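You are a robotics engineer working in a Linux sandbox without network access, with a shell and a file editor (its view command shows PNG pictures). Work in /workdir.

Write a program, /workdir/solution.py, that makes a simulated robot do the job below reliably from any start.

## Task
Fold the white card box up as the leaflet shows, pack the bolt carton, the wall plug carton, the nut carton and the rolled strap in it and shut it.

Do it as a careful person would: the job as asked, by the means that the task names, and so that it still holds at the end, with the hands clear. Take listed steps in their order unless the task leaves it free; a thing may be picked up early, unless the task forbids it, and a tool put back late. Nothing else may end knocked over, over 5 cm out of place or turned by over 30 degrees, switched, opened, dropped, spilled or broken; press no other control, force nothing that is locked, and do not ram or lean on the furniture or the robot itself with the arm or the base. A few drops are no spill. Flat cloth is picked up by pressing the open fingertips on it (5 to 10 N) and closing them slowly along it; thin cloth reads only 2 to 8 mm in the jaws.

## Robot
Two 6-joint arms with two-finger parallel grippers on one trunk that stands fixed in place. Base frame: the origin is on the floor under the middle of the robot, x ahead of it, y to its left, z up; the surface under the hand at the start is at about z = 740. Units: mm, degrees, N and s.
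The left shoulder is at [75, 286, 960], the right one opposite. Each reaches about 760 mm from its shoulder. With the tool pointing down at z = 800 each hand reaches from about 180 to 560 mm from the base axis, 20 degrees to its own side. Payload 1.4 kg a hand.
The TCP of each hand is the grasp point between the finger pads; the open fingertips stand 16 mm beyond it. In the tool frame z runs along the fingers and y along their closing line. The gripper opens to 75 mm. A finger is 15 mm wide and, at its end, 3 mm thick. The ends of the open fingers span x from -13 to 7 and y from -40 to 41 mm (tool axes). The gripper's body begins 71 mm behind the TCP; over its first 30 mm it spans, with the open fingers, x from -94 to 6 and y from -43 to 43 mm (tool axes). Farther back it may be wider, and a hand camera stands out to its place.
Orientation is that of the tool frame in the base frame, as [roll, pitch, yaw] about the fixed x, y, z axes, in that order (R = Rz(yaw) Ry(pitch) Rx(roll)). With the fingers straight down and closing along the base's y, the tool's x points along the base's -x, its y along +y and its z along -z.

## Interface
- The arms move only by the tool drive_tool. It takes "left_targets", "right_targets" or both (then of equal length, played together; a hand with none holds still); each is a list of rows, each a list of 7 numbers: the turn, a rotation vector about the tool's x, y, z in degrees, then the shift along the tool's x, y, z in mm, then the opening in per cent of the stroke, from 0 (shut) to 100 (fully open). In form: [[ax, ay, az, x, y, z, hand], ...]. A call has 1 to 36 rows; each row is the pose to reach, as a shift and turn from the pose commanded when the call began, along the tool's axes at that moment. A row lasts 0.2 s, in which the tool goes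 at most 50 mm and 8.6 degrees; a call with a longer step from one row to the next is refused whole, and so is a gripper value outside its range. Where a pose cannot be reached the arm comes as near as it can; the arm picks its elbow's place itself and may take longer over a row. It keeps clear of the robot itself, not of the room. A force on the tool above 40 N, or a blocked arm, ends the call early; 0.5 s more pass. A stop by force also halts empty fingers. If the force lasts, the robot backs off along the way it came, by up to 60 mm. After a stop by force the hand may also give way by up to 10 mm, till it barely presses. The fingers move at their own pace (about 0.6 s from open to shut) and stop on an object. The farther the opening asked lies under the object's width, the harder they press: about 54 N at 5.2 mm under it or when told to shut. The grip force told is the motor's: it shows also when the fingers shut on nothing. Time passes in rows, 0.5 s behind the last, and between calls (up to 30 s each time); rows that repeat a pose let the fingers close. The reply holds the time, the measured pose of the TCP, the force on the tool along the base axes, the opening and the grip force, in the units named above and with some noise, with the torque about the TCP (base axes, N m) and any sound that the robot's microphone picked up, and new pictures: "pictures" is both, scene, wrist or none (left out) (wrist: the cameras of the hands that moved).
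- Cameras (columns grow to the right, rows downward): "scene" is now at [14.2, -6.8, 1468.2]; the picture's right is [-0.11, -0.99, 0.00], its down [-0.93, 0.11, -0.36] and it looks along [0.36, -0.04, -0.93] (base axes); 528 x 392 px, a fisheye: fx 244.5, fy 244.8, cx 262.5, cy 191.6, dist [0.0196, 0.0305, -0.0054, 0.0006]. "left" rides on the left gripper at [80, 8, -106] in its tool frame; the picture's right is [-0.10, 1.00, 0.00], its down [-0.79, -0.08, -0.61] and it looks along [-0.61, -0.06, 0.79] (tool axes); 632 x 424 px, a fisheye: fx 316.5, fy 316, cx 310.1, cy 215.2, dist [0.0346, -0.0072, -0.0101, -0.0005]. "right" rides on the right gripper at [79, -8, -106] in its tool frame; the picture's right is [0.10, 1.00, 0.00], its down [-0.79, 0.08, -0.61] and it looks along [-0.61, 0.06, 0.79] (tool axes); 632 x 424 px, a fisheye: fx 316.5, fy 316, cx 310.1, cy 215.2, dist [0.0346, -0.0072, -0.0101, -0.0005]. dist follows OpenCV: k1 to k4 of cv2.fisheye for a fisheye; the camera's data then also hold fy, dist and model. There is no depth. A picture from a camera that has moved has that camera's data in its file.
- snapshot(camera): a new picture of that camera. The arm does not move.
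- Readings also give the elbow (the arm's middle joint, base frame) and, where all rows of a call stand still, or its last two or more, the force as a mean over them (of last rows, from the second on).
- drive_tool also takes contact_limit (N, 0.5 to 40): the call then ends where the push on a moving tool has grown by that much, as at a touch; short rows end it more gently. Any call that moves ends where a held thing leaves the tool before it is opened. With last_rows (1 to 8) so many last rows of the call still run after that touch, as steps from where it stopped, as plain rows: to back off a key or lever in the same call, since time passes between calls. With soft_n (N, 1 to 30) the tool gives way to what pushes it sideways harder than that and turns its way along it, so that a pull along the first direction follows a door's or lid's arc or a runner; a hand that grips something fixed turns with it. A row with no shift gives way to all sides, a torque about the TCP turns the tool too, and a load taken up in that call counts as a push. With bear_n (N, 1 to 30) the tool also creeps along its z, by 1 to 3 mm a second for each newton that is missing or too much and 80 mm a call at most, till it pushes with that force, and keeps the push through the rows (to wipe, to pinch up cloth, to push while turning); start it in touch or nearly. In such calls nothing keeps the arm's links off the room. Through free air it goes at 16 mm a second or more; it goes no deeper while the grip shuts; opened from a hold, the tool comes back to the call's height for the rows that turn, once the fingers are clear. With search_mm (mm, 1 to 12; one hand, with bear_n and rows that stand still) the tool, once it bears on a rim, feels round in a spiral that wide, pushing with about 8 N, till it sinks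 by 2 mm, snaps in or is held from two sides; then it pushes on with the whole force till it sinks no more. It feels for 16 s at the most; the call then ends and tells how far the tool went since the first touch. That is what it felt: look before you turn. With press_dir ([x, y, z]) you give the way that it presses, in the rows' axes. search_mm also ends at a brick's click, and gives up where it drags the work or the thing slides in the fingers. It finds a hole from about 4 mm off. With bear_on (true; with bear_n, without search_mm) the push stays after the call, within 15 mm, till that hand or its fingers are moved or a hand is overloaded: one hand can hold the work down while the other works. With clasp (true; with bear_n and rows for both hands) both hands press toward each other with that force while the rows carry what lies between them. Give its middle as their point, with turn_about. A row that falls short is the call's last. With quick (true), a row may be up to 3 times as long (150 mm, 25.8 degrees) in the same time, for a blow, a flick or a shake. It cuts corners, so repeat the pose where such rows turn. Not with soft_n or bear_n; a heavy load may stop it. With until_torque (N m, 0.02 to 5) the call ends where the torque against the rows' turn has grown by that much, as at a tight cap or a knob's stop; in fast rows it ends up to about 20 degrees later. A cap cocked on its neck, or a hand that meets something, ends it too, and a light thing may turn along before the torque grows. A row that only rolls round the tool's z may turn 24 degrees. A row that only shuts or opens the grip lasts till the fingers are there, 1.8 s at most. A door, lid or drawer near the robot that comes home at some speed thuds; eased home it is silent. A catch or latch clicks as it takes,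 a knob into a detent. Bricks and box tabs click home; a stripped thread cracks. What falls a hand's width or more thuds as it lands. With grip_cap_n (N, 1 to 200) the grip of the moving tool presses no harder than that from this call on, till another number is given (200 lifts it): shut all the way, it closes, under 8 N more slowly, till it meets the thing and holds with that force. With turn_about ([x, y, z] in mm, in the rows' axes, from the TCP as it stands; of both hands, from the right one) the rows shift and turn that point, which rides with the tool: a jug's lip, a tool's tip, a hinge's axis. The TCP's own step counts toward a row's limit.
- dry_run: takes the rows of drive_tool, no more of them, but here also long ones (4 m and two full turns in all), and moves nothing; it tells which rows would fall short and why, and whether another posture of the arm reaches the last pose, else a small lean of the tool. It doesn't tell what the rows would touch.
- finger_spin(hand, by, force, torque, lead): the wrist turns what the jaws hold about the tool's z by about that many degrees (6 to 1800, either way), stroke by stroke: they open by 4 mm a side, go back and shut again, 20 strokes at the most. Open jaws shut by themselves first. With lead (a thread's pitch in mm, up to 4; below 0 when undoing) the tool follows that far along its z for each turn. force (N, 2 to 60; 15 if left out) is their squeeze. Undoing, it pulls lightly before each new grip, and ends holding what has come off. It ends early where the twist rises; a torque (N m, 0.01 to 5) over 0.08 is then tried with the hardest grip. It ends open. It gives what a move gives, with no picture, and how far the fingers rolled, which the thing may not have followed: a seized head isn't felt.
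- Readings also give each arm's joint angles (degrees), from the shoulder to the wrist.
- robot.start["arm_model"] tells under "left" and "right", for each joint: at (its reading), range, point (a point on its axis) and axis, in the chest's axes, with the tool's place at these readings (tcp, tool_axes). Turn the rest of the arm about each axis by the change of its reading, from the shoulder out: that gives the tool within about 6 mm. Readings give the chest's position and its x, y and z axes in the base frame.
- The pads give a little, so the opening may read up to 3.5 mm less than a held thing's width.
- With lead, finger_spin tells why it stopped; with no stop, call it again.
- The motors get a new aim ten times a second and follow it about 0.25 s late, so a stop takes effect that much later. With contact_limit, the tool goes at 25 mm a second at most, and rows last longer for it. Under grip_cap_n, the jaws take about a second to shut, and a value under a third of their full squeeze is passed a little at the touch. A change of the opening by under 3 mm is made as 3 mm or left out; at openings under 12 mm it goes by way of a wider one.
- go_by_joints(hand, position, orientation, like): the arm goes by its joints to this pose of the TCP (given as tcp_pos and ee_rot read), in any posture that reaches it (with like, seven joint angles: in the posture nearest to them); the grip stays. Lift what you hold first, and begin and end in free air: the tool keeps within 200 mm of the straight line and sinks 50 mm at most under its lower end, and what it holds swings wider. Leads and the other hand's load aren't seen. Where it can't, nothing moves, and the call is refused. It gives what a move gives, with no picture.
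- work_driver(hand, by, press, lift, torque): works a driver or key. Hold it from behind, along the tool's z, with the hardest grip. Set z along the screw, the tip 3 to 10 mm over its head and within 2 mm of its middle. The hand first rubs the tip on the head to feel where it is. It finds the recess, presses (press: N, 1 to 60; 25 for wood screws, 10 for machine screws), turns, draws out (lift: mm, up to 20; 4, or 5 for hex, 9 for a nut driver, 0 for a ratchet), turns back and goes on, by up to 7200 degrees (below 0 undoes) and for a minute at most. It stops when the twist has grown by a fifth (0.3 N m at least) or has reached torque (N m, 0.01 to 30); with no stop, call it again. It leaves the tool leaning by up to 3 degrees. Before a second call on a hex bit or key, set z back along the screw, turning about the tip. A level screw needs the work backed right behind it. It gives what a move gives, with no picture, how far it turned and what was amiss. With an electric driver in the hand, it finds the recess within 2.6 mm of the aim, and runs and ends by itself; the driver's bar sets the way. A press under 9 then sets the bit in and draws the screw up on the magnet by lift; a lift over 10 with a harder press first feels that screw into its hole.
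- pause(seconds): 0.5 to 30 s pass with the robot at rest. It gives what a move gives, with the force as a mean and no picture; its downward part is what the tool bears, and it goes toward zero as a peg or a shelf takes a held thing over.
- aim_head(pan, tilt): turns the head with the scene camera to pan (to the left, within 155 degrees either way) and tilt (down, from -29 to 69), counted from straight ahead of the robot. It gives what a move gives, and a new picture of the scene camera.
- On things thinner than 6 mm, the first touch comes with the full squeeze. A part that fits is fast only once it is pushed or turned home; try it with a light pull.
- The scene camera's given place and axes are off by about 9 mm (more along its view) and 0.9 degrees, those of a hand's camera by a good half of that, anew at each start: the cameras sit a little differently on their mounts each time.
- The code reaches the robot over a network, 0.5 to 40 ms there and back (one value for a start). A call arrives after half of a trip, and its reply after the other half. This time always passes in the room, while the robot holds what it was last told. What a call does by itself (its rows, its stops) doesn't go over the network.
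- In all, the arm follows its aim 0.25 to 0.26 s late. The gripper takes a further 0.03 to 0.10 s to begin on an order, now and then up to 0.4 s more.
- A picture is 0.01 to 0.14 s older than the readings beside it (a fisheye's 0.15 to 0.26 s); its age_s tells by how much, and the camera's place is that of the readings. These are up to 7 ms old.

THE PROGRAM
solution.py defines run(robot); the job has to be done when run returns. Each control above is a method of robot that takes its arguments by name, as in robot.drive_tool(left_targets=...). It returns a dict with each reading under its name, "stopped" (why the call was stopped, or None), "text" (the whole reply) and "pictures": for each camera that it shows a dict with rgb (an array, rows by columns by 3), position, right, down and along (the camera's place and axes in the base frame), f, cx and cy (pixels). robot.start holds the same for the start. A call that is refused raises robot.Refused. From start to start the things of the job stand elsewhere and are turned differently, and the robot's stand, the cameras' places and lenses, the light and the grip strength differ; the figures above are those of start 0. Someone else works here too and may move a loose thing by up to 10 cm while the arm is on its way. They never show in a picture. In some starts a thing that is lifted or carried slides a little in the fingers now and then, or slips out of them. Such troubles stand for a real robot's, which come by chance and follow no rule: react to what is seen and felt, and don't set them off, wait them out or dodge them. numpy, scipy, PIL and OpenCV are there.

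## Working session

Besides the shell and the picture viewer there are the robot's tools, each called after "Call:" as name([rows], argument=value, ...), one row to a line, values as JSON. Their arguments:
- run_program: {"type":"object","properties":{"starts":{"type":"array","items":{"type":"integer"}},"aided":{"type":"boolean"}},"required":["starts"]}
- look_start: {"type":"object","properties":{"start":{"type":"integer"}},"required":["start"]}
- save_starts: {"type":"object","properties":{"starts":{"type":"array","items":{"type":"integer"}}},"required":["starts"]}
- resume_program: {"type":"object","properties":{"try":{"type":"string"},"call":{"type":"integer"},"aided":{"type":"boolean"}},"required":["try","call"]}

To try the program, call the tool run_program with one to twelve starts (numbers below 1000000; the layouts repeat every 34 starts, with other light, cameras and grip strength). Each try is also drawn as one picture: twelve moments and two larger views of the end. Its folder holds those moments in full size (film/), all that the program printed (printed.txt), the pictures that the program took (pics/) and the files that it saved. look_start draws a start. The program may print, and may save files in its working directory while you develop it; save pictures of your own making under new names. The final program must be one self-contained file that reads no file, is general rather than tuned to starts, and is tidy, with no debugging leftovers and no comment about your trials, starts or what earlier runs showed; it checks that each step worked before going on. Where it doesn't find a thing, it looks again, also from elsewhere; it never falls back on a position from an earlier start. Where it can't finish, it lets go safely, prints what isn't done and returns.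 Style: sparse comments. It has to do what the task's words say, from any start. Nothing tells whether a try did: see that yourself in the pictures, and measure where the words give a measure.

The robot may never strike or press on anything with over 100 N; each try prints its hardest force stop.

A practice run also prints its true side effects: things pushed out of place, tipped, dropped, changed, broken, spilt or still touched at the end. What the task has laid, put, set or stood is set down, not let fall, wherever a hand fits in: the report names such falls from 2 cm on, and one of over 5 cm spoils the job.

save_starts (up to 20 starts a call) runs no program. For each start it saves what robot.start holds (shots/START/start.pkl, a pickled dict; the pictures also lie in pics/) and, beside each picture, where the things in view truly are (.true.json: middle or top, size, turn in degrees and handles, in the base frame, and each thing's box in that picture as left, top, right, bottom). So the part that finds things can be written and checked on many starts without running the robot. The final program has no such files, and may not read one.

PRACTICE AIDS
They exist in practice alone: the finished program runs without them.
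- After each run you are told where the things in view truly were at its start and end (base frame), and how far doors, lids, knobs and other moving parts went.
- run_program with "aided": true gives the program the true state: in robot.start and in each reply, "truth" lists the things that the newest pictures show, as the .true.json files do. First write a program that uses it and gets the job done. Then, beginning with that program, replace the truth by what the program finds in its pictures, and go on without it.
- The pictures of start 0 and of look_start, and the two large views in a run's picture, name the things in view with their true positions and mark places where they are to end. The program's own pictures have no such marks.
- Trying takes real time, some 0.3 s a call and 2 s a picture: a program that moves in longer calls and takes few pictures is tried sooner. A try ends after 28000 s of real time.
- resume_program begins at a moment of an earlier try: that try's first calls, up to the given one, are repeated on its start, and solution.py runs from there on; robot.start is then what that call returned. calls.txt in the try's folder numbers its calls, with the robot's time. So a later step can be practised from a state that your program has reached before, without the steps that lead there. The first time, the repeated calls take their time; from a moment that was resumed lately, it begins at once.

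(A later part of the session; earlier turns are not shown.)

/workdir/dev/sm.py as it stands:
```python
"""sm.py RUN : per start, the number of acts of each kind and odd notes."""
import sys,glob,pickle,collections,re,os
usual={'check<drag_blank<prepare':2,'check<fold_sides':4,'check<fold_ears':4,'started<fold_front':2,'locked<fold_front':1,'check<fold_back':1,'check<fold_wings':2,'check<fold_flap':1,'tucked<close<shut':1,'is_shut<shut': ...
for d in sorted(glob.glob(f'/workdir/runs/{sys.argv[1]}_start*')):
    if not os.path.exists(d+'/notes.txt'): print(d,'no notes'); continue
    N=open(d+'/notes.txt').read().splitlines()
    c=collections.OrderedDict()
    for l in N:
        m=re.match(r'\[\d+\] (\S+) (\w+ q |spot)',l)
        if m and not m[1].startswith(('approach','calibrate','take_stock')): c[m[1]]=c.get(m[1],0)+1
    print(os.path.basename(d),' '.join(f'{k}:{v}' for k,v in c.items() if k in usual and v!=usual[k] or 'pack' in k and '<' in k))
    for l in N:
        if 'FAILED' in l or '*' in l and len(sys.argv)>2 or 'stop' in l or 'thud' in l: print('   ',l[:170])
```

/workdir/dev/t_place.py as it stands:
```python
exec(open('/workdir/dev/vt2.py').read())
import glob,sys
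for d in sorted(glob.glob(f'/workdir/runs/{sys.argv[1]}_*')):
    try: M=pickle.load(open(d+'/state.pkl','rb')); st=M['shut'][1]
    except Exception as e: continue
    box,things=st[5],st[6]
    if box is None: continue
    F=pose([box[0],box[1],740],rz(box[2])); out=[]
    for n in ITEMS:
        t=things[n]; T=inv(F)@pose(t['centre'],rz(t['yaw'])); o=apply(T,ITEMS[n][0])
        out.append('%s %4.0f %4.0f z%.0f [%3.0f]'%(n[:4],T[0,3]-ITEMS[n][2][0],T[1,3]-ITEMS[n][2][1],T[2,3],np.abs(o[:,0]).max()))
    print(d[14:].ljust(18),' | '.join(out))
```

Call:
run_program(starts=[316,301,356,332,514,308,520,333,650,661], aided=true)

```text
start 316: the program ran to its end; ended at 880 s after 404 calls; force stops 0; side effects: none; picture: runs/116_start316/film.png
truly, at the start (base frame, mm): white card box middle [343.0, 126.0, 741.0], turned 8.0 degrees; bolt carton middle [501.0, -151.0, 763.0], turned -82.0 degrees; white card box inside top [342.0, 127.0, 743.0], turned 8.0 degrees; wall plug carton middle [431.0, -182.0, 763.0], turned -82.0 degrees; nut carton middle [353.0, -143.0, 763.0], turned -82.0 degrees; rolled strap middle [303.0, -226.0, 763.0], turned -82.0 degrees; white card box left front ear middle [231.0, 6.0, 741.0], turned to -0.0 degrees (shut 90.0, open 0.0); white card box left side middle [216.0, 107.0, 741.0], turned to -0.0 degrees (shut 90.0, open 0.0); white card box front wall middle [357.0, 24.0, 741.0], turned to -0.0 degrees (shut 90.0, open 0.0); white card box wall top middle [362.0, -6.0, 741.0], turned to -0.0 degrees (shut 90.0, open 0.0); white card box inner wall middle [366.0, -35.0, 741.0], turned to -0.0 degrees (shut 90.0, open 0.0); white card box left back ear middle [201.0, 209.0, 741.0], turned to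 0.0 degrees (shut 90.0, open 0.0); fittings board middle [397.0, -167.0, 746.0], turned -82.0 degrees; white card box back wall middle [328.0, 228.0, 741.0], turned to -0.0 degrees (shut 90.0, open 0.0); wax tin middle [320.0, -365.0, 761.0], turned -90.0 degrees; white card box right front ear middle [484.0, 43.0, 741.0], turned to -0.0 degrees (shut 90.0, open 0.0)
truly, at the end (base frame, mm): wax tin lid middle [320.0, -510.0, 746.0], turned -90.0 degrees; wax pad middle [280.0, -438.0, 750.0], turned -90.0 degrees; wax tin middle [320.0, -365.0, 761.0], turned -90.0 degrees; duster middle [520.0, -446.0, 762.0], its own corners [[596.0, -524.0, 741.0], [627.0, -412.0, 743.0], [473.0, -388.0, 741.0], [448.0, -579.0, 741.0]], 28% lying open; white card box back wall middle [405.0, 247.0, 768.0], turned to 88.2 degrees (shut 90.0, open 0.0); white card box left lid wing middle [314.0, 165.0, 772.0], turned to 88.0 degrees (shut 90.0, open 0.0); white card box lid middle [411.0, 176.0, 792.0], turned to 93.5 degrees (shut 90.0, open 0.0); white card box left side middle [310.0, 161.0, 768.0], turned to 89.5 degrees (shut 90.0, open 0.0); fittings board middle [397.0, -167.0, 746.0], turned -82.0 degrees; white card box right side middle [513.0, 179.0, 768.0], turned to 89.5 degrees (shut 90.0, open 0.0)
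truly, parts that move: white card box left front ear turns from 90 (shut) to 0 (open) degrees: -0 at the start, -17 to 151.4 on the way, 89.6 at the end; white card box left side turns from 90 (shut) to 0 (open) degrees: -0 at the start, -0 to 142.4 on the way, 89.5 at the end; white card box front wall turns from 90 (shut) to 0 (open) degrees: -0 at the start, -4.5 to 90.5 on the way, 89.5 at the end; white card box wall top turns from 90 (shut) to 0 (open) degrees: -0 at the start, -0.2 to 97.1 on the way, 84.9 at the end; white card box inner wall turns from 90 (shut) to 0 (open) degrees: -0 at the start, -0 to 109.5 on the way, 94.3 at the end; white card box left back ear turns from 90 (shut) to 0 (open) degrees: 0 at the start, -17 to 152 on the way, 90.1 at the end; white card box back wall turns from 90 (shut) to 0 (open) degrees: -0 at the start, -1.3 to 90.5 on the way, 88.2 at the end; white card box right front ear turns from 90 (shut) to 0 (open) degrees: -0 at the start, -12.8 to 151.6 on the way, 89.6 at the end
all steps done

start 301: the program ran to its end; ended at 945 s after 446 calls; force stops 0; side effects: none; picture: runs/116_start301/film.png
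truly, at the start (base frame, mm): white card box middle [470.0, 57.0, 741.0], turned 13.0 degrees; bolt carton middle [614.0, -279.0, 763.0], turned -89.0 degrees; white card box inside top [469.0, 59.0, 743.0], turned 13.0 degrees; wall plug carton middle [542.0, -300.0, 763.0], turned -89.0 degrees; nut carton middle [469.0, -252.0, 763.0], turned -89.0 degrees; rolled strap middle [409.0, -328.0, 763.0], turned -89.0 degrees; white card box left side middle [345.0, 29.0, 741.0], turned to 0.0 degrees (shut 90.0, open 0.0); white card box left back ear middle [322.0, 129.0, 741.0], turned to 0.0 degrees (shut 90.0, open 0.0); white card box left front ear middle [367.0, -71.0, 741.0], turned to -0.0 degrees (shut 90.0, open 0.0); fittings board middle [509.0, -281.0, 746.0], turned -89.0 degrees; wax tin middle [420.0, -465.0, 761.0], turned -90.0 degrees; white card box left lid wing middle [311.0, 231.0, 741.0], turned to 0.0 degrees (shut 90.0, open 0.0); white card box back wall middle [447.0, 158.0, 741.0], turned to -0.0 degrees (shut 90.0, open 0.0); wax pad middle [380.0, -538.0, 750.0], turned -90.0 degrees; white card box front wall middle [492.0, -44.0, 741.0], turned to -0.0 degrees (shut 90.0, open 0.0); white card box wall top middle [499.0, -73.0, 741.0], turned to -0.0 degrees (shut 90.0, open 0.0)
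truly, at the end (base frame, mm): wax pad middle [380.0, -538.0, 750.0], turned -90.0 degrees; wax tin middle [420.0, -465.0, 761.0], turned -90.0 degrees; wax tin lid middle [420.0, -610.0, 746.0], turned -90.0 degrees; white card box back wall middle [397.0, 263.0, 768.0], turned to 88.6 degrees (shut 90.0, open 0.0); fittings board middle [510.0, -281.0, 746.0], turned -89.0 degrees; duster middle [620.0, -546.0, 762.0], its own corners [[696.0, -624.0, 741.0], [727.0, -512.0, 743.0], [573.0, -488.0, 741.0], [548.0, -679.0, 741.0]], 28% lying open; white card box left lid wing middle [311.0, 175.0, 773.0], turned to 88.0 degrees (shut 90.0, open 0.0); white card box lid middle [407.0, 193.0, 793.0], turned to 92.5 degrees (shut 90.0, open 0.0); white card box left side middle [308.0, 171.0, 768.0], turned to 89.4 degrees (shut 90.0, open 0.0); white card box right side middle [509.0, 202.0, 768.0], turned to 89.4 degrees (shut 90.0, open 0.0)
truly, parts that move: white card box left side turns from 90 (shut) to 0 (open) degrees: 0 at the start, 0 to 140.6 on the way, 89.4 at the end; white card box left back ear turns from 90 (shut) to 0 (open) degrees: 0 at the start, -12.4 to 152.5 on the way, 90.8 at the end; white card box left front ear turns from 90 (shut) to 0 (open) degrees: -0 at the start, -12.4 to 151.3 on the way, 89.6 at the end; white card box left lid wing turns from 90 (shut) to 0 (open) degrees: 0 at the start, 0 to 145.6 on the way, 88 at the end; white card box back wall turns from 90 (shut) to 0 (open) degrees: -0 at the start, -1.4 to 90.6 on the way, 88.6 at the end; white card box front wall turns from 90 (shut) to 0 (open) degrees: -0 at the start, -3.3 to 90.5 on the way, 89.5 at the end; white card box wall top turns from 90 (shut) to 0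 (open) degrees: -0 at the start, -0.2 to 97.4 on the way, 86 at the end; white card box lid flap turns from 90 (shut) to 0 (open) degrees: 0 at the start, -8.8 to 111.2 on the way, 87.4 at the end
FAILED in prepare Failed('the box has been moved')
all steps done

start 356: the program ran to its end; ended at 1020 s after 471 calls; force stops 0; side effects: none; picture: runs/116_start356/film.png
truly, at the start (base frame, mm): white card box middle [516.0, -6.0, 741.0], turned 20.0 degrees; bolt carton middle [696.0, -264.0, 763.0], turned -77.0 degrees; white card box inside top [515.0, -4.0, 743.0], turned 20.0 degrees; wall plug carton middle [630.0, -300.0, 763.0], turned -77.0 degrees; nut carton middle [548.0, -268.0, 763.0], turned -77.0 degrees; rolled strap middle [506.0, -354.0, 763.0], turned -77.0 degrees; white card box left back ear middle [360.0, 47.0, 741.0], turned to 0.0 degrees (shut 90.0, open 0.0); white card box left lid wing middle [336.0, 147.0, 741.0], turned to 0.0 degrees (shut 90.0, open 0.0); wax tin middle [470.0, -465.0, 761.0], turned -90.0 degrees; white card box left side middle [395.0, -49.0, 741.0], turned to 0.0 degrees (shut 90.0, open 0.0); white card box left front ear middle [431.0, -146.0, 741.0], turned to -0.0 degrees (shut 90.0, open 0.0); fittings board middle [594.0, -288.0, 746.0], turned -77.0 degrees; white card box back wall middle [480.0, 91.0, 741.0], turned to -0.0 degrees (shut 90.0, open 0.0); wax pad middle [430.0, -538.0, 750.0], turned -90.0 degrees; white card box lid middle [447.0, 184.0, 741.0], turned to -0.0 degrees (shut 90.0, open 0.0); white card box inner wall middle [571.0, -158.0, 741.0], turned to -0.0 degrees (shut 90.0, open 0.0)
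truly, at the end (base frame, mm): wax pad middle [430.0, -538.0, 750.0], turned -90.0 degrees; wax tin middle [470.0, -465.0, 761.0], turned -90.0 degrees; wax tin lid middle [470.0, -610.0, 746.0], turned -90.0 degrees; white card box back wall middle [464.0, 257.0, 768.0], turned to 87.7 degrees (shut 90.0, open 0.0); white card box left lid wing middle [370.0, 179.0, 771.0], turned to 88.1 degrees (shut 90.0, open 0.0); white card box left side middle [367.0, 174.0, 768.0], turned to 89.7 degrees (shut 90.0, open 0.0); white card box lid middle [468.0, 187.0, 791.0], turned to 94.9 degrees (shut 90.0, open 0.0); duster middle [670.0, -546.0, 762.0], its own corners [[746.0, -624.0, 741.0], [777.0, -512.0, 743.0], [623.0, -488.0, 741.0], [598.0, -679.0, 741.0]], 28% lying open; fittings board middle [594.0, -288.0, 746.0], turned -77.0 degrees
truly, parts that move: white card box left back ear turns from 90 (shut) to 0 (open) degrees: 0 at the start, -7.2 to 152 on the way, 89.7 at the end; white card box left lid wing turns from 90 (shut) to 0 (open) degrees: 0 at the start, -0.1 to 145.8 on the way, 88.1 at the end; white card box left side turns from 90 (shut) to 0 (open) degrees: 0 at the start, 0 to 138.2 on the way, 89.7 at the end; white card box left front ear turns from 90 (shut) to 0 (open) degrees: -0 at the start, -7.3 to 151.6 on the way, 89.6 at the end; white card box back wall turns from 90 (shut) to 0 (open) degrees: -0 at the start, -1.4 to 90.5 on the way, 87.7 at the end; white card box lid turns from 90 (shut) to 0 (open) degrees: -0 at the start, -3.5 to 94.9 on the way, 94.9 at the end; white card box inner wall turns from 90 (shut) to 0 (open) degrees: -0 at the start, -0 to 109.5 on the way, 93.1 at the end; white card box wall top turns from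 90 (shut) to 0 (open) degrees: -0 at the start, -0.3 to 97.2 on the way, 87.3 at the end
FAILED in prepare Failed('the box has been moved')
all steps done

start 332: the program ran to its end; ended at 905 s after 416 calls; force stops 0; side effects: none; picture: runs/116_start332/film.png
truly, at the start (base frame, mm): white card box middle [474.0, 213.0, 741.0], turned 7.0 degrees; bolt carton middle [618.0, -53.0, 763.0], turned -76.0 degrees; white card box inside top [474.0, 215.0, 743.0], turned 7.0 degrees; wall plug carton middle [551.0, -90.0, 763.0], turned -76.0 degrees; nut carton middle [470.0, -59.0, 763.0], turned -76.0 degrees; rolled strap middle [428.0, -146.0, 763.0], turned -76.0 degrees; white card box left front ear middle [360.0, 95.0, 741.0], turned to -0.0 degrees (shut 90.0, open 0.0); wax tin lid middle [420.0, -410.0, 746.0], turned -90.0 degrees; wax pad middle [380.0, -338.0, 750.0], turned -90.0 degrees; white card box left side middle [347.0, 197.0, 741.0], turned to 0.0 degrees (shut 90.0, open 0.0); wax tin middle [420.0, -265.0, 761.0], turned -90.0 degrees; white card box left back ear middle [334.0, 299.0, 741.0], turned to 0.0 degrees (shut 90.0, open 0.0); white card box front wall middle [487.0, 110.0, 741.0], turned to -0.0 degrees (shut 90.0, open 0.0); white card box wall top middle [491.0, 81.0, 741.0], turned to -0.0 degrees (shut 90.0, open 0.0); white card box inner wall middle [494.0, 52.0, 741.0], turned to -0.0 degrees (shut 90.0, open 0.0); white card box back wall middle [461.0, 315.0, 741.0], turned to -0.0 degrees (shut 90.0, open 0.0)
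truly, at the end (base frame, mm): wax tin lid middle [420.0, -410.0, 746.0], turned -90.0 degrees; wax pad middle [380.0, -338.0, 750.0], turned -90.0 degrees; white card box back wall middle [395.0, 252.0, 768.0], turned to 87.9 degrees (shut 90.0, open 0.0); wax tin middle [420.0, -265.0, 761.0], turned -90.0 degrees; white card box left lid wing middle [305.0, 169.0, 773.0], turned to 88.0 degrees (shut 90.0, open 0.0); white card box lid middle [402.0, 182.0, 793.0], turned to 93.4 degrees (shut 90.0, open 0.0); white card box left side middle [302.0, 165.0, 768.0], turned to 89.4 degrees (shut 90.0, open 0.0); duster middle [620.0, -346.0, 762.0], its own corners [[696.0, -424.0, 741.0], [727.0, -311.0, 743.0], [573.0, -288.0, 741.0], [549.0, -478.0, 741.0]], 28% lying open; white card box right side middle [504.0, 185.0, 768.0], turned to 89.4 degrees (shut 90.0, open 0.0)
truly, parts that move: white card box left front ear turns from 90 (shut) to 0 (open) degrees: -0 at the start, -16 to 151.8 on the way, 89.6 at the end; white card box left side turns from 90 (shut) to 0 (open) degrees: 0 at the start, 0 to 142 on the way, 89.4 at the end; white card box left back ear turns from 90 (shut) to 0 (open) degrees: 0 at the start, -15.9 to 152.1 on the way, 89.5 at the end; white card box front wall turns from 90 (shut) to 0 (open) degrees: -0 at the start, -4.2 to 90.5 on the way, 89.5 at the end; white card box wall top turns from 90 (shut) to 0 (open) degrees: -0 at the start, -0.6 to 97.1 on the way, 86.5 at the end; white card box inner wall turns from 90 (shut) to 0 (open) degrees: -0 at the start, -0.8 to 110.4 on the way, 92.7 at the end; white card box back wall turns from 90 (shut) to 0 (open) degrees: -0 at the start, -1.3 to 90.5 on the way, 87.9 at the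 end; white card box left lid wing turns from 90 (shut) to 0 (open) degrees: 0 at the start, 0 to 145.2 on the way, 88 at the end
all steps done

start 514: the program ran to its end; ended at 851 s after 393 calls; force stops 0; side effects: none; picture: runs/116_start514/film.png
truly, at the start (base frame, mm): white card box middle [415.0, 117.0, 741.0], turned 2.0 degrees; bolt carton middle [552.0, -265.0, 763.0], turned -107.0 degrees; white card box inside top [414.0, 119.0, 743.0], turned 2.0 degrees; wall plug carton middle [476.0, -264.0, 763.0], turned -107.0 degrees; nut carton middle [422.0, -195.0, 763.0], turned -107.0 degrees; rolled strap middle [342.0, -250.0, 763.0], turned -107.0 degrees; fittings board middle [451.0, -235.0, 746.0], turned -107.0 degrees; white card box left front ear middle [291.0, 9.0, 741.0], turned to -0.0 degrees (shut 90.0, open 0.0); white card box left side middle [287.0, 112.0, 741.0], turned to 0.0 degrees (shut 90.0, open 0.0); white card box inner wall middle [422.0, -45.0, 741.0], turned to -0.0 degrees (shut 90.0, open 0.0); wax tin middle [370.0, -415.0, 761.0], turned -90.0 degrees; white card box front wall middle [419.0, 14.0, 741.0], turned to -0.0 degrees (shut 90.0, open 0.0); white card box left back ear middle [282.0, 214.0, 741.0], turned to 0.0 degrees (shut 90.0, open 0.0); white card box wall top middle [420.0, -16.0, 741.0], turned to -0.0 degrees (shut 90.0, open 0.0); white card box back wall middle [410.0, 221.0, 741.0], turned to -0.0 degrees (shut 90.0, open 0.0); wax pad middle [330.0, -488.0, 750.0], turned -90.0 degrees
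truly, at the end (base frame, mm): wax pad middle [330.0, -488.0, 750.0], turned -90.0 degrees; wax tin lid middle [370.0, -560.0, 746.0], turned -90.0 degrees; wax tin middle [370.0, -415.0, 761.0], turned -90.0 degrees; white card box back wall middle [392.0, 250.0, 768.0], turned to 88.3 degrees (shut 90.0, open 0.0); duster middle [570.0, -496.0, 762.0], its own corners [[646.0, -574.0, 741.0], [677.0, -462.0, 743.0], [523.0, -438.0, 741.0], [498.0, -629.0, 741.0]], 28% lying open; fittings board middle [451.0, -235.0, 746.0], turned -107.0 degrees; white card box left lid wing middle [302.0, 167.0, 773.0], turned to 88.0 degrees (shut 90.0, open 0.0); white card box lid middle [399.0, 180.0, 793.0], turned to 93.1 degrees (shut 90.0, open 0.0); white card box left side middle [299.0, 163.0, 768.0], turned to 89.5 degrees (shut 90.0, open 0.0); white card box right side middle [501.0, 183.0, 768.0], turned to 89.5 degrees (shut 90.0, open 0.0)
truly, parts that move: white card box left front ear turns from 90 (shut) to 0 (open) degrees: -0 at the start, -9.4 to 151.8 on the way, 89.6 at the end; white card box left side turns from 90 (shut) to 0 (open) degrees: 0 at the start, 0 to 139.2 on the way, 89.5 at the end; white card box inner wall turns from 90 (shut) to 0 (open) degrees: -0 at the start, -0.9 to 109.3 on the way, 94.3 at the end; white card box front wall turns from 90 (shut) to 0 (open) degrees: -0 at the start, -4.7 to 90.5 on the way, 89.5 at the end; white card box left back ear turns from 90 (shut) to 0 (open) degrees: 0 at the start, -9.4 to 151.7 on the way, 90.4 at the end; white card box wall top turns from 90 (shut) to 0 (open) degrees: -0 at the start, -0.1 to 96.9 on the way, 84.9 at the end; white card box back wall turns from 90 (shut) to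 0 (open) degrees: -0 at the start, -1.3 to 90.5 on the way, 88.3 at the end; white card box lid flap turns from 90 (shut) to 0 (open) degrees: 0 at the start, -11.2 to 104.3 on the way, 86.8 at the end
all steps done

start 308: the program ran to its end; ended at 862 s after 387 calls; force stops 0; side effects: none; picture: runs/116_start308/film.png
truly, at the start (base frame, mm): white card box middle [378.0, 232.0, 741.0], turned 1.0 degrees; bolt carton middle [556.0, -107.0, 763.0], turned -96.0 degrees; white card box inside top [378.0, 234.0, 743.0], turned 1.0 degrees; wall plug carton middle [481.0, -118.0, 763.0], turned -96.0 degrees; nut carton middle [415.0, -61.0, 763.0], turned -96.0 degrees; rolled strap middle [346.0, -128.0, 763.0], turned -96.0 degrees; white card box front wall middle [379.0, 129.0, 741.0], turned to -0.0 degrees (shut 90.0, open 0.0); white card box left front ear middle [251.0, 127.0, 741.0], turned to -0.0 degrees (shut 90.0, open 0.0); white card box wall top middle [380.0, 99.0, 741.0], turned to -0.0 degrees (shut 90.0, open 0.0); white card box inner wall middle [380.0, 69.0, 741.0], turned to -0.0 degrees (shut 90.0, open 0.0); white card box left side middle [249.0, 230.0, 741.0], turned to -0.0 degrees (shut 90.0, open 0.0); wax tin lid middle [370.0, -410.0, 746.0], turned -90.0 degrees; white card box right front ear middle [507.0, 131.0, 741.0], turned to -0.0 degrees (shut 90.0, open 0.0); wax pad middle [330.0, -338.0, 750.0], turned -90.0 degrees; white card box left back ear middle [248.0, 332.0, 741.0], turned to 0.0 degrees (shut 90.0, open 0.0); white card box back wall middle [376.0, 335.0, 741.0], turned to -0.0 degrees (shut 90.0, open 0.0)
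truly, at the end (base frame, mm): wax tin lid middle [370.0, -410.0, 746.0], turned -90.0 degrees; wax pad middle [330.0, -338.0, 750.0], turned -90.0 degrees; wax tin middle [370.0, -265.0, 761.0], turned -90.0 degrees; white card box back wall middle [413.0, 236.0, 768.0], turned to 87.8 degrees (shut 90.0, open 0.0); white card box left lid wing middle [322.0, 156.0, 771.0], turned to 88.0 degrees (shut 90.0, open 0.0); white card box lid middle [419.0, 166.0, 792.0], turned to 94.5 degrees (shut 90.0, open 0.0); duster middle [570.0, -346.0, 762.0], its own corners [[646.0, -424.0, 741.0], [677.0, -311.0, 743.0], [523.0, -288.0, 741.0], [499.0, -478.0, 741.0]], 28% lying open; white card box left side middle [318.0, 151.0, 768.0], turned to 89.7 degrees (shut 90.0, open 0.0); fittings box leaflet middle [680.0, 295.0, 883.0], turned -89.0 degrees; white card box right side middle [521.0, 167.0, 768.0], turned to 89.7 degrees (shut 90.0, open 0.0)
truly, parts that move: white card box front wall turns from 90 (shut) to 0 (open) degrees: -0 at the start, -2.9 to 90.5 on the way, 89.5 at the end; white card box left front ear turns from 90 (shut) to 0 (open) degrees: -0 at the start, -8.1 to 151.6 on the way, 89.6 at the end; white card box wall top turns from 90 (shut) to 0 (open) degrees: -0 at the start, -0.3 to 97.1 on the way, 85.7 at the end; white card box inner wall turns from 90 (shut) to 0 (open) degrees: -0 at the start, -1.4 to 110.3 on the way, 93.5 at the end; white card box left side turns from 90 (shut) to 0 (open) degrees: -0 at the start, -0 to 138.6 on the way, 89.7 at the end; white card box right front ear turns from 90 (shut) to 0 (open) degrees: -0 at the start, -11.4 to 151.6 on the way, 89.6 at the end; white card box left back ear turns from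 90 (shut) to 0 (open) degrees: 0 at the start, -8 to 152.4 on the way, 89.8 at the end; white card box back wall turns from 90 (shut) to 0 (open) degrees: -0 at the start, -1.3 to 90.5 on the way, 87.8 at the end
all steps done

start 520: the program ran to its end; ended at 906 s after 422 calls; force stops 0; side effects: none; picture: runs/116_start520/film.png
truly, at the start (base frame, mm): white card box middle [343.0, 126.0, 741.0], turned 8.0 degrees; bolt carton middle [501.0, -151.0, 763.0], turned -82.0 degrees; white card box inside top [342.0, 127.0, 743.0], turned 8.0 degrees; wall plug carton middle [431.0, -182.0, 763.0], turned -82.0 degrees; nut carton middle [353.0, -143.0, 763.0], turned -82.0 degrees; rolled strap middle [303.0, -226.0, 763.0], turned -82.0 degrees; white card box left front ear middle [231.0, 6.0, 741.0], turned to -0.0 degrees (shut 90.0, open 0.0); wax tin middle [320.0, -365.0, 761.0], turned -90.0 degrees; white card box front wall middle [357.0, 24.0, 741.0], turned to -0.0 degrees (shut 90.0, open 0.0); white card box left side middle [216.0, 107.0, 741.0], turned to -0.0 degrees (shut 90.0, open 0.0); white card box wall top middle [362.0, -6.0, 741.0], turned to -0.0 degrees (shut 90.0, open 0.0); fittings board middle [397.0, -167.0, 746.0], turned -82.0 degrees; white card box inner wall middle [366.0, -35.0, 741.0], turned to -0.0 degrees (shut 90.0, open 0.0); wax pad middle [280.0, -438.0, 750.0], turned -90.0 degrees; white card box left back ear middle [201.0, 209.0, 741.0], turned to 0.0 degrees (shut 90.0, open 0.0); white card box back wall middle [328.0, 228.0, 741.0], turned to -0.0 degrees (shut 90.0, open 0.0)
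truly, at the end (base frame, mm): wax tin lid middle [320.0, -510.0, 746.0], turned -90.0 degrees; wax pad middle [280.0, -438.0, 750.0], turned -90.0 degrees; wax tin middle [320.0, -365.0, 761.0], turned -90.0 degrees; duster middle [520.0, -446.0, 762.0], its own corners [[596.0, -524.0, 741.0], [627.0, -412.0, 743.0], [473.0, -388.0, 741.0], [448.0, -579.0, 741.0]], 28% lying open; white card box back wall middle [406.0, 241.0, 768.0], turned to 89.2 degrees (shut 90.0, open 0.0); white card box left lid wing middle [316.0, 158.0, 772.0], turned to 88.0 degrees (shut 90.0, open 0.0); white card box lid middle [413.0, 170.0, 792.0], turned to 92.8 degrees (shut 90.0, open 0.0); white card box left side middle [312.0, 155.0, 768.0], turned to 89.5 degrees (shut 90.0, open 0.0); fittings board middle [397.0, -167.0, 746.0], turned -82.0 degrees; white card box right side middle [515.0, 173.0, 768.0], turned to 89.5 degrees (shut 90.0, open 0.0)
truly, parts that move: white card box left front ear turns from 90 (shut) to 0 (open) degrees: -0 at the start, -8.9 to 151.3 on the way, 89.6 at the end; white card box front wall turns from 90 (shut) to 0 (open) degrees: -0 at the start, -2.9 to 90.5 on the way, 89.5 at the end; white card box left side turns from 90 (shut) to 0 (open) degrees: -0 at the start, -0 to 139 on the way, 89.5 at the end; white card box wall top turns from 90 (shut) to 0 (open) degrees: -0 at the start, -0 to 96.6 on the way, 85.5 at the end; white card box inner wall turns from 90 (shut) to 0 (open) degrees: -0 at the start, -1.6 to 109.9 on the way, 93.7 at the end; white card box left back ear turns from 90 (shut) to 0 (open) degrees: 0 at the start, -8.9 to 152.3 on the way, 91 at the end; white card box back wall turns from 90 (shut) to 0 (open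) degrees: -0 at the start, -1.3 to 90.5 on the way, 89.2 at the end; white card box lid flap turns from 90 (shut) to 0 (open) degrees: 0 at the start, -10.9 to 116.8 on the way, 87.3 at the end
all steps done

start 333: the program ran to its end; ended at 998 s after 475 calls; force stops 0; side effects: none; picture: runs/116_start333/film.png
truly, at the start (base frame, mm): white card box middle [509.0, 89.0, 741.0], turned 15.0 degrees; bolt carton middle [707.0, -224.0, 763.0], turned -81.0 degrees; white card box inside top [509.0, 90.0, 743.0], turned 15.0 degrees; wall plug carton middle [638.0, -255.0, 763.0], turned -81.0 degrees; nut carton middle [559.0, -216.0, 763.0], turned -81.0 degrees; rolled strap middle [510.0, -300.0, 763.0], turned -81.0 degrees; white card box left back ear middle [359.0, 154.0, 741.0], turned to 0.0 degrees (shut 90.0, open 0.0); white card box left side middle [386.0, 55.0, 741.0], turned to 0.0 degrees (shut 90.0, open 0.0); white card box left lid wing middle [343.0, 255.0, 741.0], turned to 0.0 degrees (shut 90.0, open 0.0); white card box left front ear middle [413.0, -44.0, 741.0], turned to -0.0 degrees (shut 90.0, open 0.0); white card box back wall middle [482.0, 188.0, 741.0], turned to -0.0 degrees (shut 90.0, open 0.0); wax tin middle [470.0, -415.0, 761.0], turned -90.0 degrees; white card box lid middle [457.0, 283.0, 741.0], turned to -0.0 degrees (shut 90.0, open 0.0); fittings board middle [603.0, -240.0, 746.0], turned -81.0 degrees; white card box front wall middle [537.0, -11.0, 741.0], turned to -0.0 degrees (shut 90.0, open 0.0); white card box inner wall middle [552.0, -68.0, 741.0], turned to -0.0 degrees (shut 90.0, open 0.0)
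truly, at the end (base frame, mm): wax pad middle [430.0, -488.0, 750.0], turned -90.0 degrees; wax tin lid middle [470.0, -560.0, 746.0], turned -90.0 degrees; wax tin middle [470.0, -415.0, 761.0], turned -90.0 degrees; white card box back wall middle [458.0, 249.0, 768.0], turned to 87.9 degrees (shut 90.0, open 0.0); white card box left lid wing middle [365.0, 169.0, 773.0], turned to 88.0 degrees (shut 90.0, open 0.0); white card box left side middle [362.0, 165.0, 768.0], turned to 89.5 degrees (shut 90.0, open 0.0); white card box lid middle [463.0, 178.0, 793.0], turned to 93.3 degrees (shut 90.0, open 0.0); duster middle [670.0, -496.0, 762.0], its own corners [[746.0, -574.0, 741.0], [777.0, -462.0, 743.0], [623.0, -438.0, 741.0], [598.0, -629.0, 741.0]], 28% lying open
truly, parts that move: white card box left back ear turns from 90 (shut) to 0 (open) degrees: 0 at the start, -4.8 to 152.2 on the way, 89.5 at the end; white card box left side turns from 90 (shut) to 0 (open) degrees: 0 at the start, 0 to 137 on the way, 89.5 at the end; white card box left lid wing turns from 90 (shut) to 0 (open) degrees: 0 at the start, 0 to 144.5 on the way, 88 at the end; white card box left front ear turns from 90 (shut) to 0 (open) degrees: -0 at the start, -4.8 to 151.5 on the way, 89.6 at the end; white card box back wall turns from 90 (shut) to 0 (open) degrees: -0 at the start, -1.3 to 90.5 on the way, 87.9 at the end; white card box lid turns from 90 (shut) to 0 (open) degrees: -0 at the start, -2.8 to 93.3 on the way, 93.3 at the end; white card box front wall turns from 90 (shut) to 0 (open) degrees: -0 at the start, -3.8 to 90.5 on the way, 89.5 at the end; white card box inner wall turns from 90 (shut) to 0 (open) degrees: -0 at the start, -0 to 109.6 on the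 way, 96.2 at the end
FAILED in prepare Failed('the box has been moved')
all steps done

start 650: the program ran to its end; ended at 830 s after 378 calls; force stops 0; side effects: none; picture: runs/116_start650/film.png
truly, at the start (base frame, mm): white card box middle [415.0, 117.0, 741.0], turned 2.0 degrees; bolt carton middle [552.0, -265.0, 763.0], turned -107.0 degrees; white card box inside top [414.0, 119.0, 743.0], turned 2.0 degrees; wall plug carton middle [476.0, -264.0, 763.0], turned -107.0 degrees; nut carton middle [422.0, -195.0, 763.0], turned -107.0 degrees; rolled strap middle [342.0, -250.0, 763.0], turned -107.0 degrees; white card box left front ear middle [291.0, 9.0, 741.0], turned to -0.0 degrees (shut 90.0, open 0.0); white card box left side middle [287.0, 112.0, 741.0], turned to 0.0 degrees (shut 90.0, open 0.0); fittings board middle [451.0, -235.0, 746.0], turned -107.0 degrees; white card box front wall middle [419.0, 14.0, 741.0], turned to -0.0 degrees (shut 90.0, open 0.0); white card box wall top middle [420.0, -16.0, 741.0], turned to -0.0 degrees (shut 90.0, open 0.0); white card box inner wall middle [422.0, -45.0, 741.0], turned to -0.0 degrees (shut 90.0, open 0.0); white card box left back ear middle [282.0, 214.0, 741.0], turned to 0.0 degrees (shut 90.0, open 0.0); wax tin middle [370.0, -415.0, 761.0], turned -90.0 degrees; white card box back wall middle [410.0, 221.0, 741.0], turned to -0.0 degrees (shut 90.0, open 0.0); white card box right front ear middle [547.0, 20.0, 741.0], turned to -0.0 degrees (shut 90.0, open 0.0)
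truly, at the end (base frame, mm): wax pad middle [330.0, -488.0, 750.0], turned -90.0 degrees; wax tin lid middle [370.0, -560.0, 746.0], turned -90.0 degrees; wax tin middle [370.0, -415.0, 761.0], turned -90.0 degrees; white card box back wall middle [390.0, 249.0, 768.0], turned to 89.0 degrees (shut 90.0, open 0.0); duster middle [570.0, -496.0, 762.0], its own corners [[646.0, -574.0, 741.0], [677.0, -462.0, 743.0], [523.0, -438.0, 741.0], [498.0, -629.0, 741.0]], 28% lying open; fittings board middle [451.0, -235.0, 746.0], turned -107.0 degrees; white card box left lid wing middle [299.0, 167.0, 772.0], turned to 88.0 degrees (shut 90.0, open 0.0); white card box lid middle [396.0, 178.0, 792.0], turned to 92.6 degrees (shut 90.0, open 0.0); white card box left side middle [295.0, 163.0, 768.0], turned to 89.5 degrees (shut 90.0, open 0.0); white card box right side middle [498.0, 181.0, 768.0], turned to 89.5 degrees (shut 90.0, open 0.0)
truly, parts that move: white card box left front ear turns from 90 (shut) to 0 (open) degrees: -0 at the start, -11.1 to 152.1 on the way, 89.6 at the end; white card box left side turns from 90 (shut) to 0 (open) degrees: 0 at the start, 0 to 140 on the way, 89.5 at the end; white card box front wall turns from 90 (shut) to 0 (open) degrees: -0 at the start, -5.4 to 90.5 on the way, 89.5 at the end; white card box wall top turns from 90 (shut) to 0 (open) degrees: -0 at the start, -0.1 to 97.2 on the way, 85.9 at the end; white card box inner wall turns from 90 (shut) to 0 (open) degrees: -0 at the start, -0.1 to 109.3 on the way, 93.3 at the end; white card box left back ear turns from 90 (shut) to 0 (open) degrees: 0 at the start, -11.1 to 152.3 on the way, 90.6 at the end; white card box back wall turns from 90 (shut) to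 0 (open) degrees: -0 at the start, -1.3 to 90.5 on the way, 89 at the end; white card box right front ear turns from 90 (shut) to 0 (open) degrees: -0 at the start, -18.4 to 151.9 on the way, 89.6 at the end
all steps done

start 661: the program ran to its end; ended at 831 s after 388 calls; force stops 0; side effects: none; picture: runs/116_start661/film.png
truly, at the start (base frame, mm): white card box middle [404.0, 123.0, 741.0], turned -14.0 degrees; bolt carton middle [548.0, -298.0, 763.0], turned 172.0 degrees; white card box inside top [404.0, 125.0, 743.0], turned -14.0 degrees; wall plug carton middle [538.0, -222.0, 763.0], turned 172.0 degrees; nut carton middle [597.0, -158.0, 763.0], turned 172.0 degrees; rolled strap middle [531.0, -87.0, 763.0], turned 172.0 degrees; white card box left side middle [280.0, 154.0, 741.0], turned to -0.0 degrees (shut 90.0, open 0.0); wax tin lid middle [370.0, -510.0, 746.0], turned -90.0 degrees; white card box left front ear middle [255.0, 54.0, 741.0], turned to -0.0 degrees (shut 90.0, open 0.0); wax pad middle [330.0, -438.0, 750.0], turned -90.0 degrees; white card box left back ear middle [304.0, 253.0, 741.0], turned to 0.0 degrees (shut 90.0, open 0.0); white card box front wall middle [379.0, 23.0, 741.0], turned to -0.0 degrees (shut 90.0, open 0.0); white card box wall top middle [372.0, -6.0, 741.0], turned to -0.0 degrees (shut 90.0, open 0.0); white card box back wall middle [429.0, 223.0, 741.0], turned to -0.0 degrees (shut 90.0, open 0.0); white card box inner wall middle [365.0, -35.0, 741.0], turned to -0.0 degrees (shut 90.0, open 0.0); wax tin middle [370.0, -365.0, 761.0], turned -90.0 degrees
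truly, at the end (base frame, mm): wax tin lid middle [370.0, -510.0, 746.0], turned -90.0 degrees; wax pad middle [330.0, -438.0, 750.0], turned -90.0 degrees; wax tin middle [370.0, -365.0, 761.0], turned -90.0 degrees; white card box back wall middle [412.0, 237.0, 768.0], turned to 88.2 degrees (shut 90.0, open 0.0); duster middle [570.0, -446.0, 762.0], its own corners [[646.0, -524.0, 741.0], [677.0, -412.0, 743.0], [523.0, -388.0, 741.0], [498.0, -579.0, 741.0]], 28% lying open; white card box left lid wing middle [319.0, 157.0, 773.0], turned to 88.0 degrees (shut 90.0, open 0.0); white card box lid middle [416.0, 166.0, 794.0], turned to 92.5 degrees (shut 90.0, open 0.0); white card box left side middle [315.0, 154.0, 768.0], turned to 89.4 degrees (shut 90.0, open 0.0); white card box right side middle [518.0, 165.0, 768.0], turned to 89.4 degrees (shut 90.0, open 0.0)
truly, parts that move: white card box left side turns from 90 (shut) to 0 (open) degrees: -0 at the start, -0 to 138.5 on the way, 89.4 at the end; white card box left front ear turns from 90 (shut) to 0 (open) degrees: -0 at the start, -8 to 151.5 on the way, 89.6 at the end; white card box left back ear turns from 90 (shut) to 0 (open) degrees: 0 at the start, -7.9 to 152.4 on the way, 89.6 at the end; white card box front wall turns from 90 (shut) to 0 (open) degrees: -0 at the start, -3.1 to 90.4 on the way, 89.5 at the end; white card box wall top turns from 90 (shut) to 0 (open) degrees: -0 at the start, -0.1 to 97.1 on the way, 86.4 at the end; white card box back wall turns from 90 (shut) to 0 (open) degrees: -0 at the start, -1.3 to 90.5 on the way, 88.2 at the end; white card box inner wall turns from 90 (shut) to 0 (open) degrees: -0 at the start, -1.1 to 109.9 on the way, 92.8 at the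 end; white card box left lid wing turns from 90 (shut) to 0 (open) degrees: 0 at the start, 0 to 144.7 on the way, 88 at the end
all steps done
```

```bash
cd /workdir; python3 dev/t_place.py 116; python3 dev/sm.py 116 | cut -c1-200 | grep -v "held thing left" | head -50; grep -h -B3 "FAILED" runs/116_start301/notes.txt runs/116_start356/notes.txt runs/116_start333/notes.txt | cut -c1-200
```

```text
116_start301       bolt   -4    1 z14 [ 82] | wall   -5   -2 z14 [ 85] | nut    -4   -1 z14 [ 48] | roll   -0    1 z14 [ 80]
116_start308       bolt   -0   -2 z14 [ 78] | wall    2   -3 z14 [ 78] | nut     5   -2 z14 [ 58] | roll    3    0 z14 [ 84]
116_start316       bolt   -8   -2 z14 [ 86] | wall   -3   -1 z14 [ 82] | nut    -2   -0 z14 [ 50] | roll   -1   -1 z14 [ 80]
116_start332       bolt   -0   -1 z14 [ 78] | wall   -0   -1 z14 [ 80] | nut     3   -0 z14 [ 55] | roll    7   -0 z14 [ 87]
116_start333       bolt    2    1 z14 [ 76] | wall    3    1 z14 [ 77] | nut     4   -1 z14 [ 56] | roll    7   -3 z14 [ 88]
116_start356       bolt   -1    1 z14 [ 79] | wall    0   -1 z14 [ 79] | nut     0    1 z14 [ 52] | roll    8   -1 z14 [ 89]
116_start514       bolt    3   -1 z14 [ 75] | wall    2   -2 z14 [ 78] | nut     1   -2 z14 [ 52] | roll    7   -2 z14 [ 88]
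116_start520       bolt   -8   -1 z14 [ 86] | wall   -4   -3 z14 [ 84] | nut    -4   -1 z14 [ 48] | roll   -2   -1 z14 [ 79]
116_start650       bolt   -1   -2 z14 [ 80] | wall    6   -2 z14 [ 74] | nut     4   -2 z14 [ 56] | roll    3   -3 z14 [ 84]
116_start661       bolt    1   -3 z14 [ 77] | wall    3   -4 z14 [ 77] | nut     5   -4 z14 [ 57] | roll    5   -0 z14 [ 86]
116_start301 check<drag_blank<prepare:3 started<fold_front:3 search_item<pack:5 check<pack:6 carry<pack:4 pull<carry<pack:1 is_shut<shut:2
    [28] FAILED Failed('the box has been moved') 
116_start308 check<drag_blank<prepare:1 started<fold_front:3 search_item<pack:5 carry<pack:4 check<pack:5 pull<carry<pack:1 is_shut<shut:2
    [311]   !! lower<carry<pack stopped in row 4 (right hand): the force on the tool changed by as much as was asked; the commanded pose now lies on the row's line, as far al
    [347]   !! lower<carry<pack stopped in row 4 (right hand): the force on the tool changed by as much as was asked; the commanded pose now lies on the row's line, as far al
116_start316 check<drag_blank<prepare:3 search_item<pack:5 check<pack:5 carry<pack:4 is_shut<shut:2
116_start332 search_item<pack:5 check<pack:7 carry<pack:4 pull<carry<pack:2 is_shut<shut:2
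    [324]   !! lower<carry<pack stopped in row 4 (right hand): the force on the tool changed by as much as was asked; the commanded pose now lies on the row's line, as far al
116_start333 check<drag_blank<prepare:3 locked<fold_front:2 search_item<pack:5 check<pack:9 carry<pack:4 pull<carry<pack:3 is_shut<shut:2
    [28] FAILED Failed('the box has been moved') 
116_start356 check<drag_blank<prepare:3 search_item<pack:5 check<pack:7 carry<pack:4 pull<carry<pack:2 is_shut<shut:6
    [28] FAILED Failed('the box has been moved') 
    [448]   !! take_wall<seize<close stopped in row 2 (right hand): the force on the tool changed by as much as was asked; the commanded pose now lies on the row's line, as f
116_start514 started<fold_front:3 search_item<pack:5 carry<pack:4 check<pack:5 is_shut<shut:2
116_start520 check<drag_blank<prepare:4 started<fold_front:3 search_item<pack:5 check<pack:5 carry<pack:4 is_shut<shut:2
116_start650 search_item<pack:5 carry<pack:4 check<pack:4 is_shut<shut:2
    [325]   !! lower<carry<pack stopped in row 4 (right hand): the force on the tool changed by as much as was asked; the commanded pose now lies on the row's line, as far al
116_start661 started<fold_front:3 search_item<pack:5 carry<pack:4 check<pack:5 pull<carry<pack:1 is_shut<shut:2
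[18] calibrate<prepare l q 40 0.89 [476  57  12   0] err [ 6.   0.3 -0.8 -0. ]
[21] approach<hold<drag l q 38 0.88 [476  57  12   0] err [ 6.   0.4 -0.8 -0. ]
[28] check<drag_blank<prepare ls q 72 0.88 [414 200   6   0] err [ 6.7  5.1  0.1 -0. ]
[28] FAILED Failed('the box has been moved') 
--
[18] calibrate<prepare l q 42 0.90 [517 -12  19   0] err [ 1.5 -6.4 -0.5 -0. ]
[21] approach<hold<drag l q 36 0.86 [517 -12  19   0] err [ 0.7 -5.8 -0.6 -0. ]
[28] check<drag_blank<prepare ls q 73 0.90 [417 197   6   0] err [ 4.4 -1.8 -0.8 -0. ]
[28] FAILED Failed('the box has been moved') 
--
[18] calibrate<prepare l q 41 0.89 [510  91  16   0] err [ 1.3  1.7  0.7 -0. ]
[21] approach<hold<drag l q 38 0.89 [510  91  16   0] err [ 1.2  1.6  0.7 -0. ]
[28] check<drag_blank<prepare ls q 73 0.90 [429 201   8   0] err [ 0.1  2.9 -0.  -0. ]
[28] FAILED Failed('the box has been moved') 
```

```bash
cd /workdir; sed -n '/== shut/,$p' runs/116_start356/notes.txt | cut -c1-230 | head -30; echo; sed -n '/== fold_front/,/== fold_back/p' runs/116_start333/notes.txt | cut -c1-200 | head -30; echo; sed -n '/== shut/,$p' runs/114_start514/notes.txt | cut -c1-230 | head -20;  sed -n '/== shut/,$p' runs/114_start928412/notes.txt | cut -c1-230 | head -20
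```

```text
[405] == shut clock 851.5
[407] approach<take_wall<seize r q 44 0.64 [446  86  37   0] err [ 7.9 -0.3 -0.2  0. ]
[414] close<shut rs q 69 0.71 [431 170   5   0] err [ 5.1 -0.1  0.   0. ] flap=63(58)
[424] tuck_flap<close<shut rs q 42 0.72 [431 175   4   0] err [ 6.3  2.6  0.4 -0. ] back=93(90) lid=56(58) flap=60(58)
[430] tuck_flap<close<shut rs q 25 0.49 [430 176   4   0] err [5.7 2.3 0.2 0. ] back=88(87) lid=77(85)* flap=90(92)
[432]   !! press_lid<close<shut stopped in row 15 (left hand): the held thing left the tool; the commanded pose is now the measured one
[439] is_shut<shut s q 20 0.62 [430 178   5   0] err [5.7 4.9 0.9 0. ] back=23(88)* lid=20(94)* flap=44(86)*
[443] is_shut<shut ls q 52 0.51 [429 178   5   0] err [5.2 5.  0.7 0. ] back=59(88)* lid=17(94)* flap=30(86)*
[447] approach<take_wall<seize rs q -5 -0.06 [429 178   5   0] err [5.2 5.  0.7 0. ] back=59(88)* lid=17(94)* flap=30(86)*
[448]   !! take_wall<seize<close stopped in row 2 (right hand): the force on the tool changed by as much as was asked; the commanded pose now lies on the row's line, as far along as t
[453] is_shut<shut s q 20 0.73 [432 179   4   0] err [6.2 2.2 0.9 0. ] back=89(88) lid=77(95)* flap=87
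[456] is_shut<shut l q 29 0.76 [433 178   4   0] err [6.8 0.9 1.  0. ] lid=92(95)
[462] is_shut<shut s q 19 0.72 [432 179   4   0] err [5.5 2.1 1.  0. ] lid=77(95)*
[464] is_shut<shut l q 28 0.75 [433 178   4   0] err [5.9 0.5 1.  0. ] lid=91(95)
[464] DONE
[464] == slide_in clock 1002.0
[469] check<slide_in ls q 44 0.78 [475 181   3   0] err [7.2 1.3 0.3 0. ] lid=90(95)

[182] == fold_front clock 362.6
[185] approach<hold<pin_floor l q 47 0.80 [390 248   1   0] err [ 0.  -0.8  0.3 -0. ]
[189] approach<catch<lift_front r q 35 0.68 [390 248   1   0] err [ 0.4 -0.6  0.3 -0. ]
[193] started<fold_front r q 47 0.73 [390 249   2   0] err [ 0.2 -0.3  0.5 -0. ] wall=24(20) top=-1(5)*
[204] started<fold_front r q 26 0.56 [390 250   2   0] err [ 1.   2.1  0.6 -0. ] wall=9(9) top=50(51)
[206] approach<hold<pin_floor l q 53 0.75 [390 249   2   0] err [ 0.9  0.7  0.6 -0. ]
[217] approach<lock_tabs<roll l q 14 0.47 [391 247   2   0] err [ 0.8 -0.8  0.2 -1. ] wall=90(90) top=74(70) inner=105(110) ns=87(88) fs=87(88)
[236] locked<fold_front rs q 64 0.64 [389 249   3   0] err [-0.4  1.8  0.7 -0. ] top=71(70)
[238] approach<take_wall<roll r q 37 0.79 [392 248   2   0] err [ 2.6  1.4 -0.  -0. ] inner=107(109) fs=90(88)
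[242] approach<lock_tabs<roll l q 20 0.64 [394 246   2   0] err [ 4.3  0.2  0.4 -0. ] top=74(70) inner=105(110)
[248]   !! grip<lock_tabs<roll heard: click, click
[257] locked<fold_front rs q 65 0.65 [390 247   3   0] err [-0.4  0.7  0.6 -0. ] top=86(87) inner=92(93)
[258] == fold_back clock 516.5

[375] == shut clock 804.5
[378] approach<take_wall<seize r q 51 0.62 [361  84  37   0] err [10.6 -1.5 -0.3  0. ]
[385] close<shut rs q 65 0.63 [411 167   6   0] err [ 9.4 -2.  -0.4  0. ] flap=62(58)
[396] tuck_flap<close<shut rs q 34 0.63 [413 170   5   0] err [12.  -1.2 -0.8  0. ] back=91(90) lid=57(56) flap=59(58)
[402] tuck_flap<close<shut rs q 24 0.42 [414 172   5   0] err [12.7 -0.  -0.7  0. ] back=88(87) lid=65(83)* flap=48(93)*
[404]   !! back_off<is_shut<shut stopped in row 3 (left hand): the held thing left the tool; the commanded pose is now the measured one
[408] is_shut<shut s q 15 0.48 [417 175   5   0] err [15.9  4.1 -1.1  0. ] back=48(87)* lid=53(83)* flap=13(93)*
[412] is_shut<shut ls q 38 0.83 [412 172   6   0] err [10.6  0.9 -0.4  0. ] back=88(87) lid=82(83) flap=86(93)*
[419] is_shut<shut s q 19 0.62 [414 172   6   0] err [13.4  0.9 -0.3  0. ] back=91(90) lid=77(92)*
[421] is_shut<shut l q 31 0.79 [414 169   6   0] err [12.5 -2.  -0.4  0. ] lid=93(92)
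[421] DONE
[421] == slide_in clock 920.8
[370] == shut clock 786.3
[372] approach<take_wall<seize r q 48 0.69 [369  86  36   0] err [-2.8 -6.4 -1.7  0. ]
[379] close<shut rs q 64 0.60 [405 170   6   0] err [-1.8 -8.5 -2.3 -0. ] back=27(29) lid=29 flap=63(58)
[389] tuck_flap<close<shut rs q 35 0.68 [406 173   5   0] err [-0.3 -7.8 -1.7 -0. ] back=93(90) lid=60(62) flap=60(58)
[395] tuck_flap<close<shut rs q 25 0.50 [407 175   6   0] err [ 0.7 -6.  -1.4  0. ] back=86(87) lid=69(89)* flap=69(90)*
[399] is_shut<shut s q 22 0.84 [405 174   5   0] err [-1.4 -5.7 -2.   0. ] back=90(87) lid=77(89)* flap=87(90)
[401] is_shut<shut l q 29 0.80 [407 170   5   0] err [ 1.3 -9.6 -2.1  0. ] back=87(87) lid=91(89)
[407] is_shut<shut s q 19 0.73 [405 174   5   0] err [-0.5 -6.  -1.9  0. ] back=90(88) lid=77(94)*
[409] is_shut<shut l q 26 0.69 [405 169   5   0] err [ -1.1 -10.7  -1.8   0. ] back=87(88) lid=92(94)
[409] DONE
[409] == slide_in clock 882.1
```

```bash
cd /workdir; python3 dev/pv.py 116_start356 439 442 443 446 453 456
```

```text
(no output)
```

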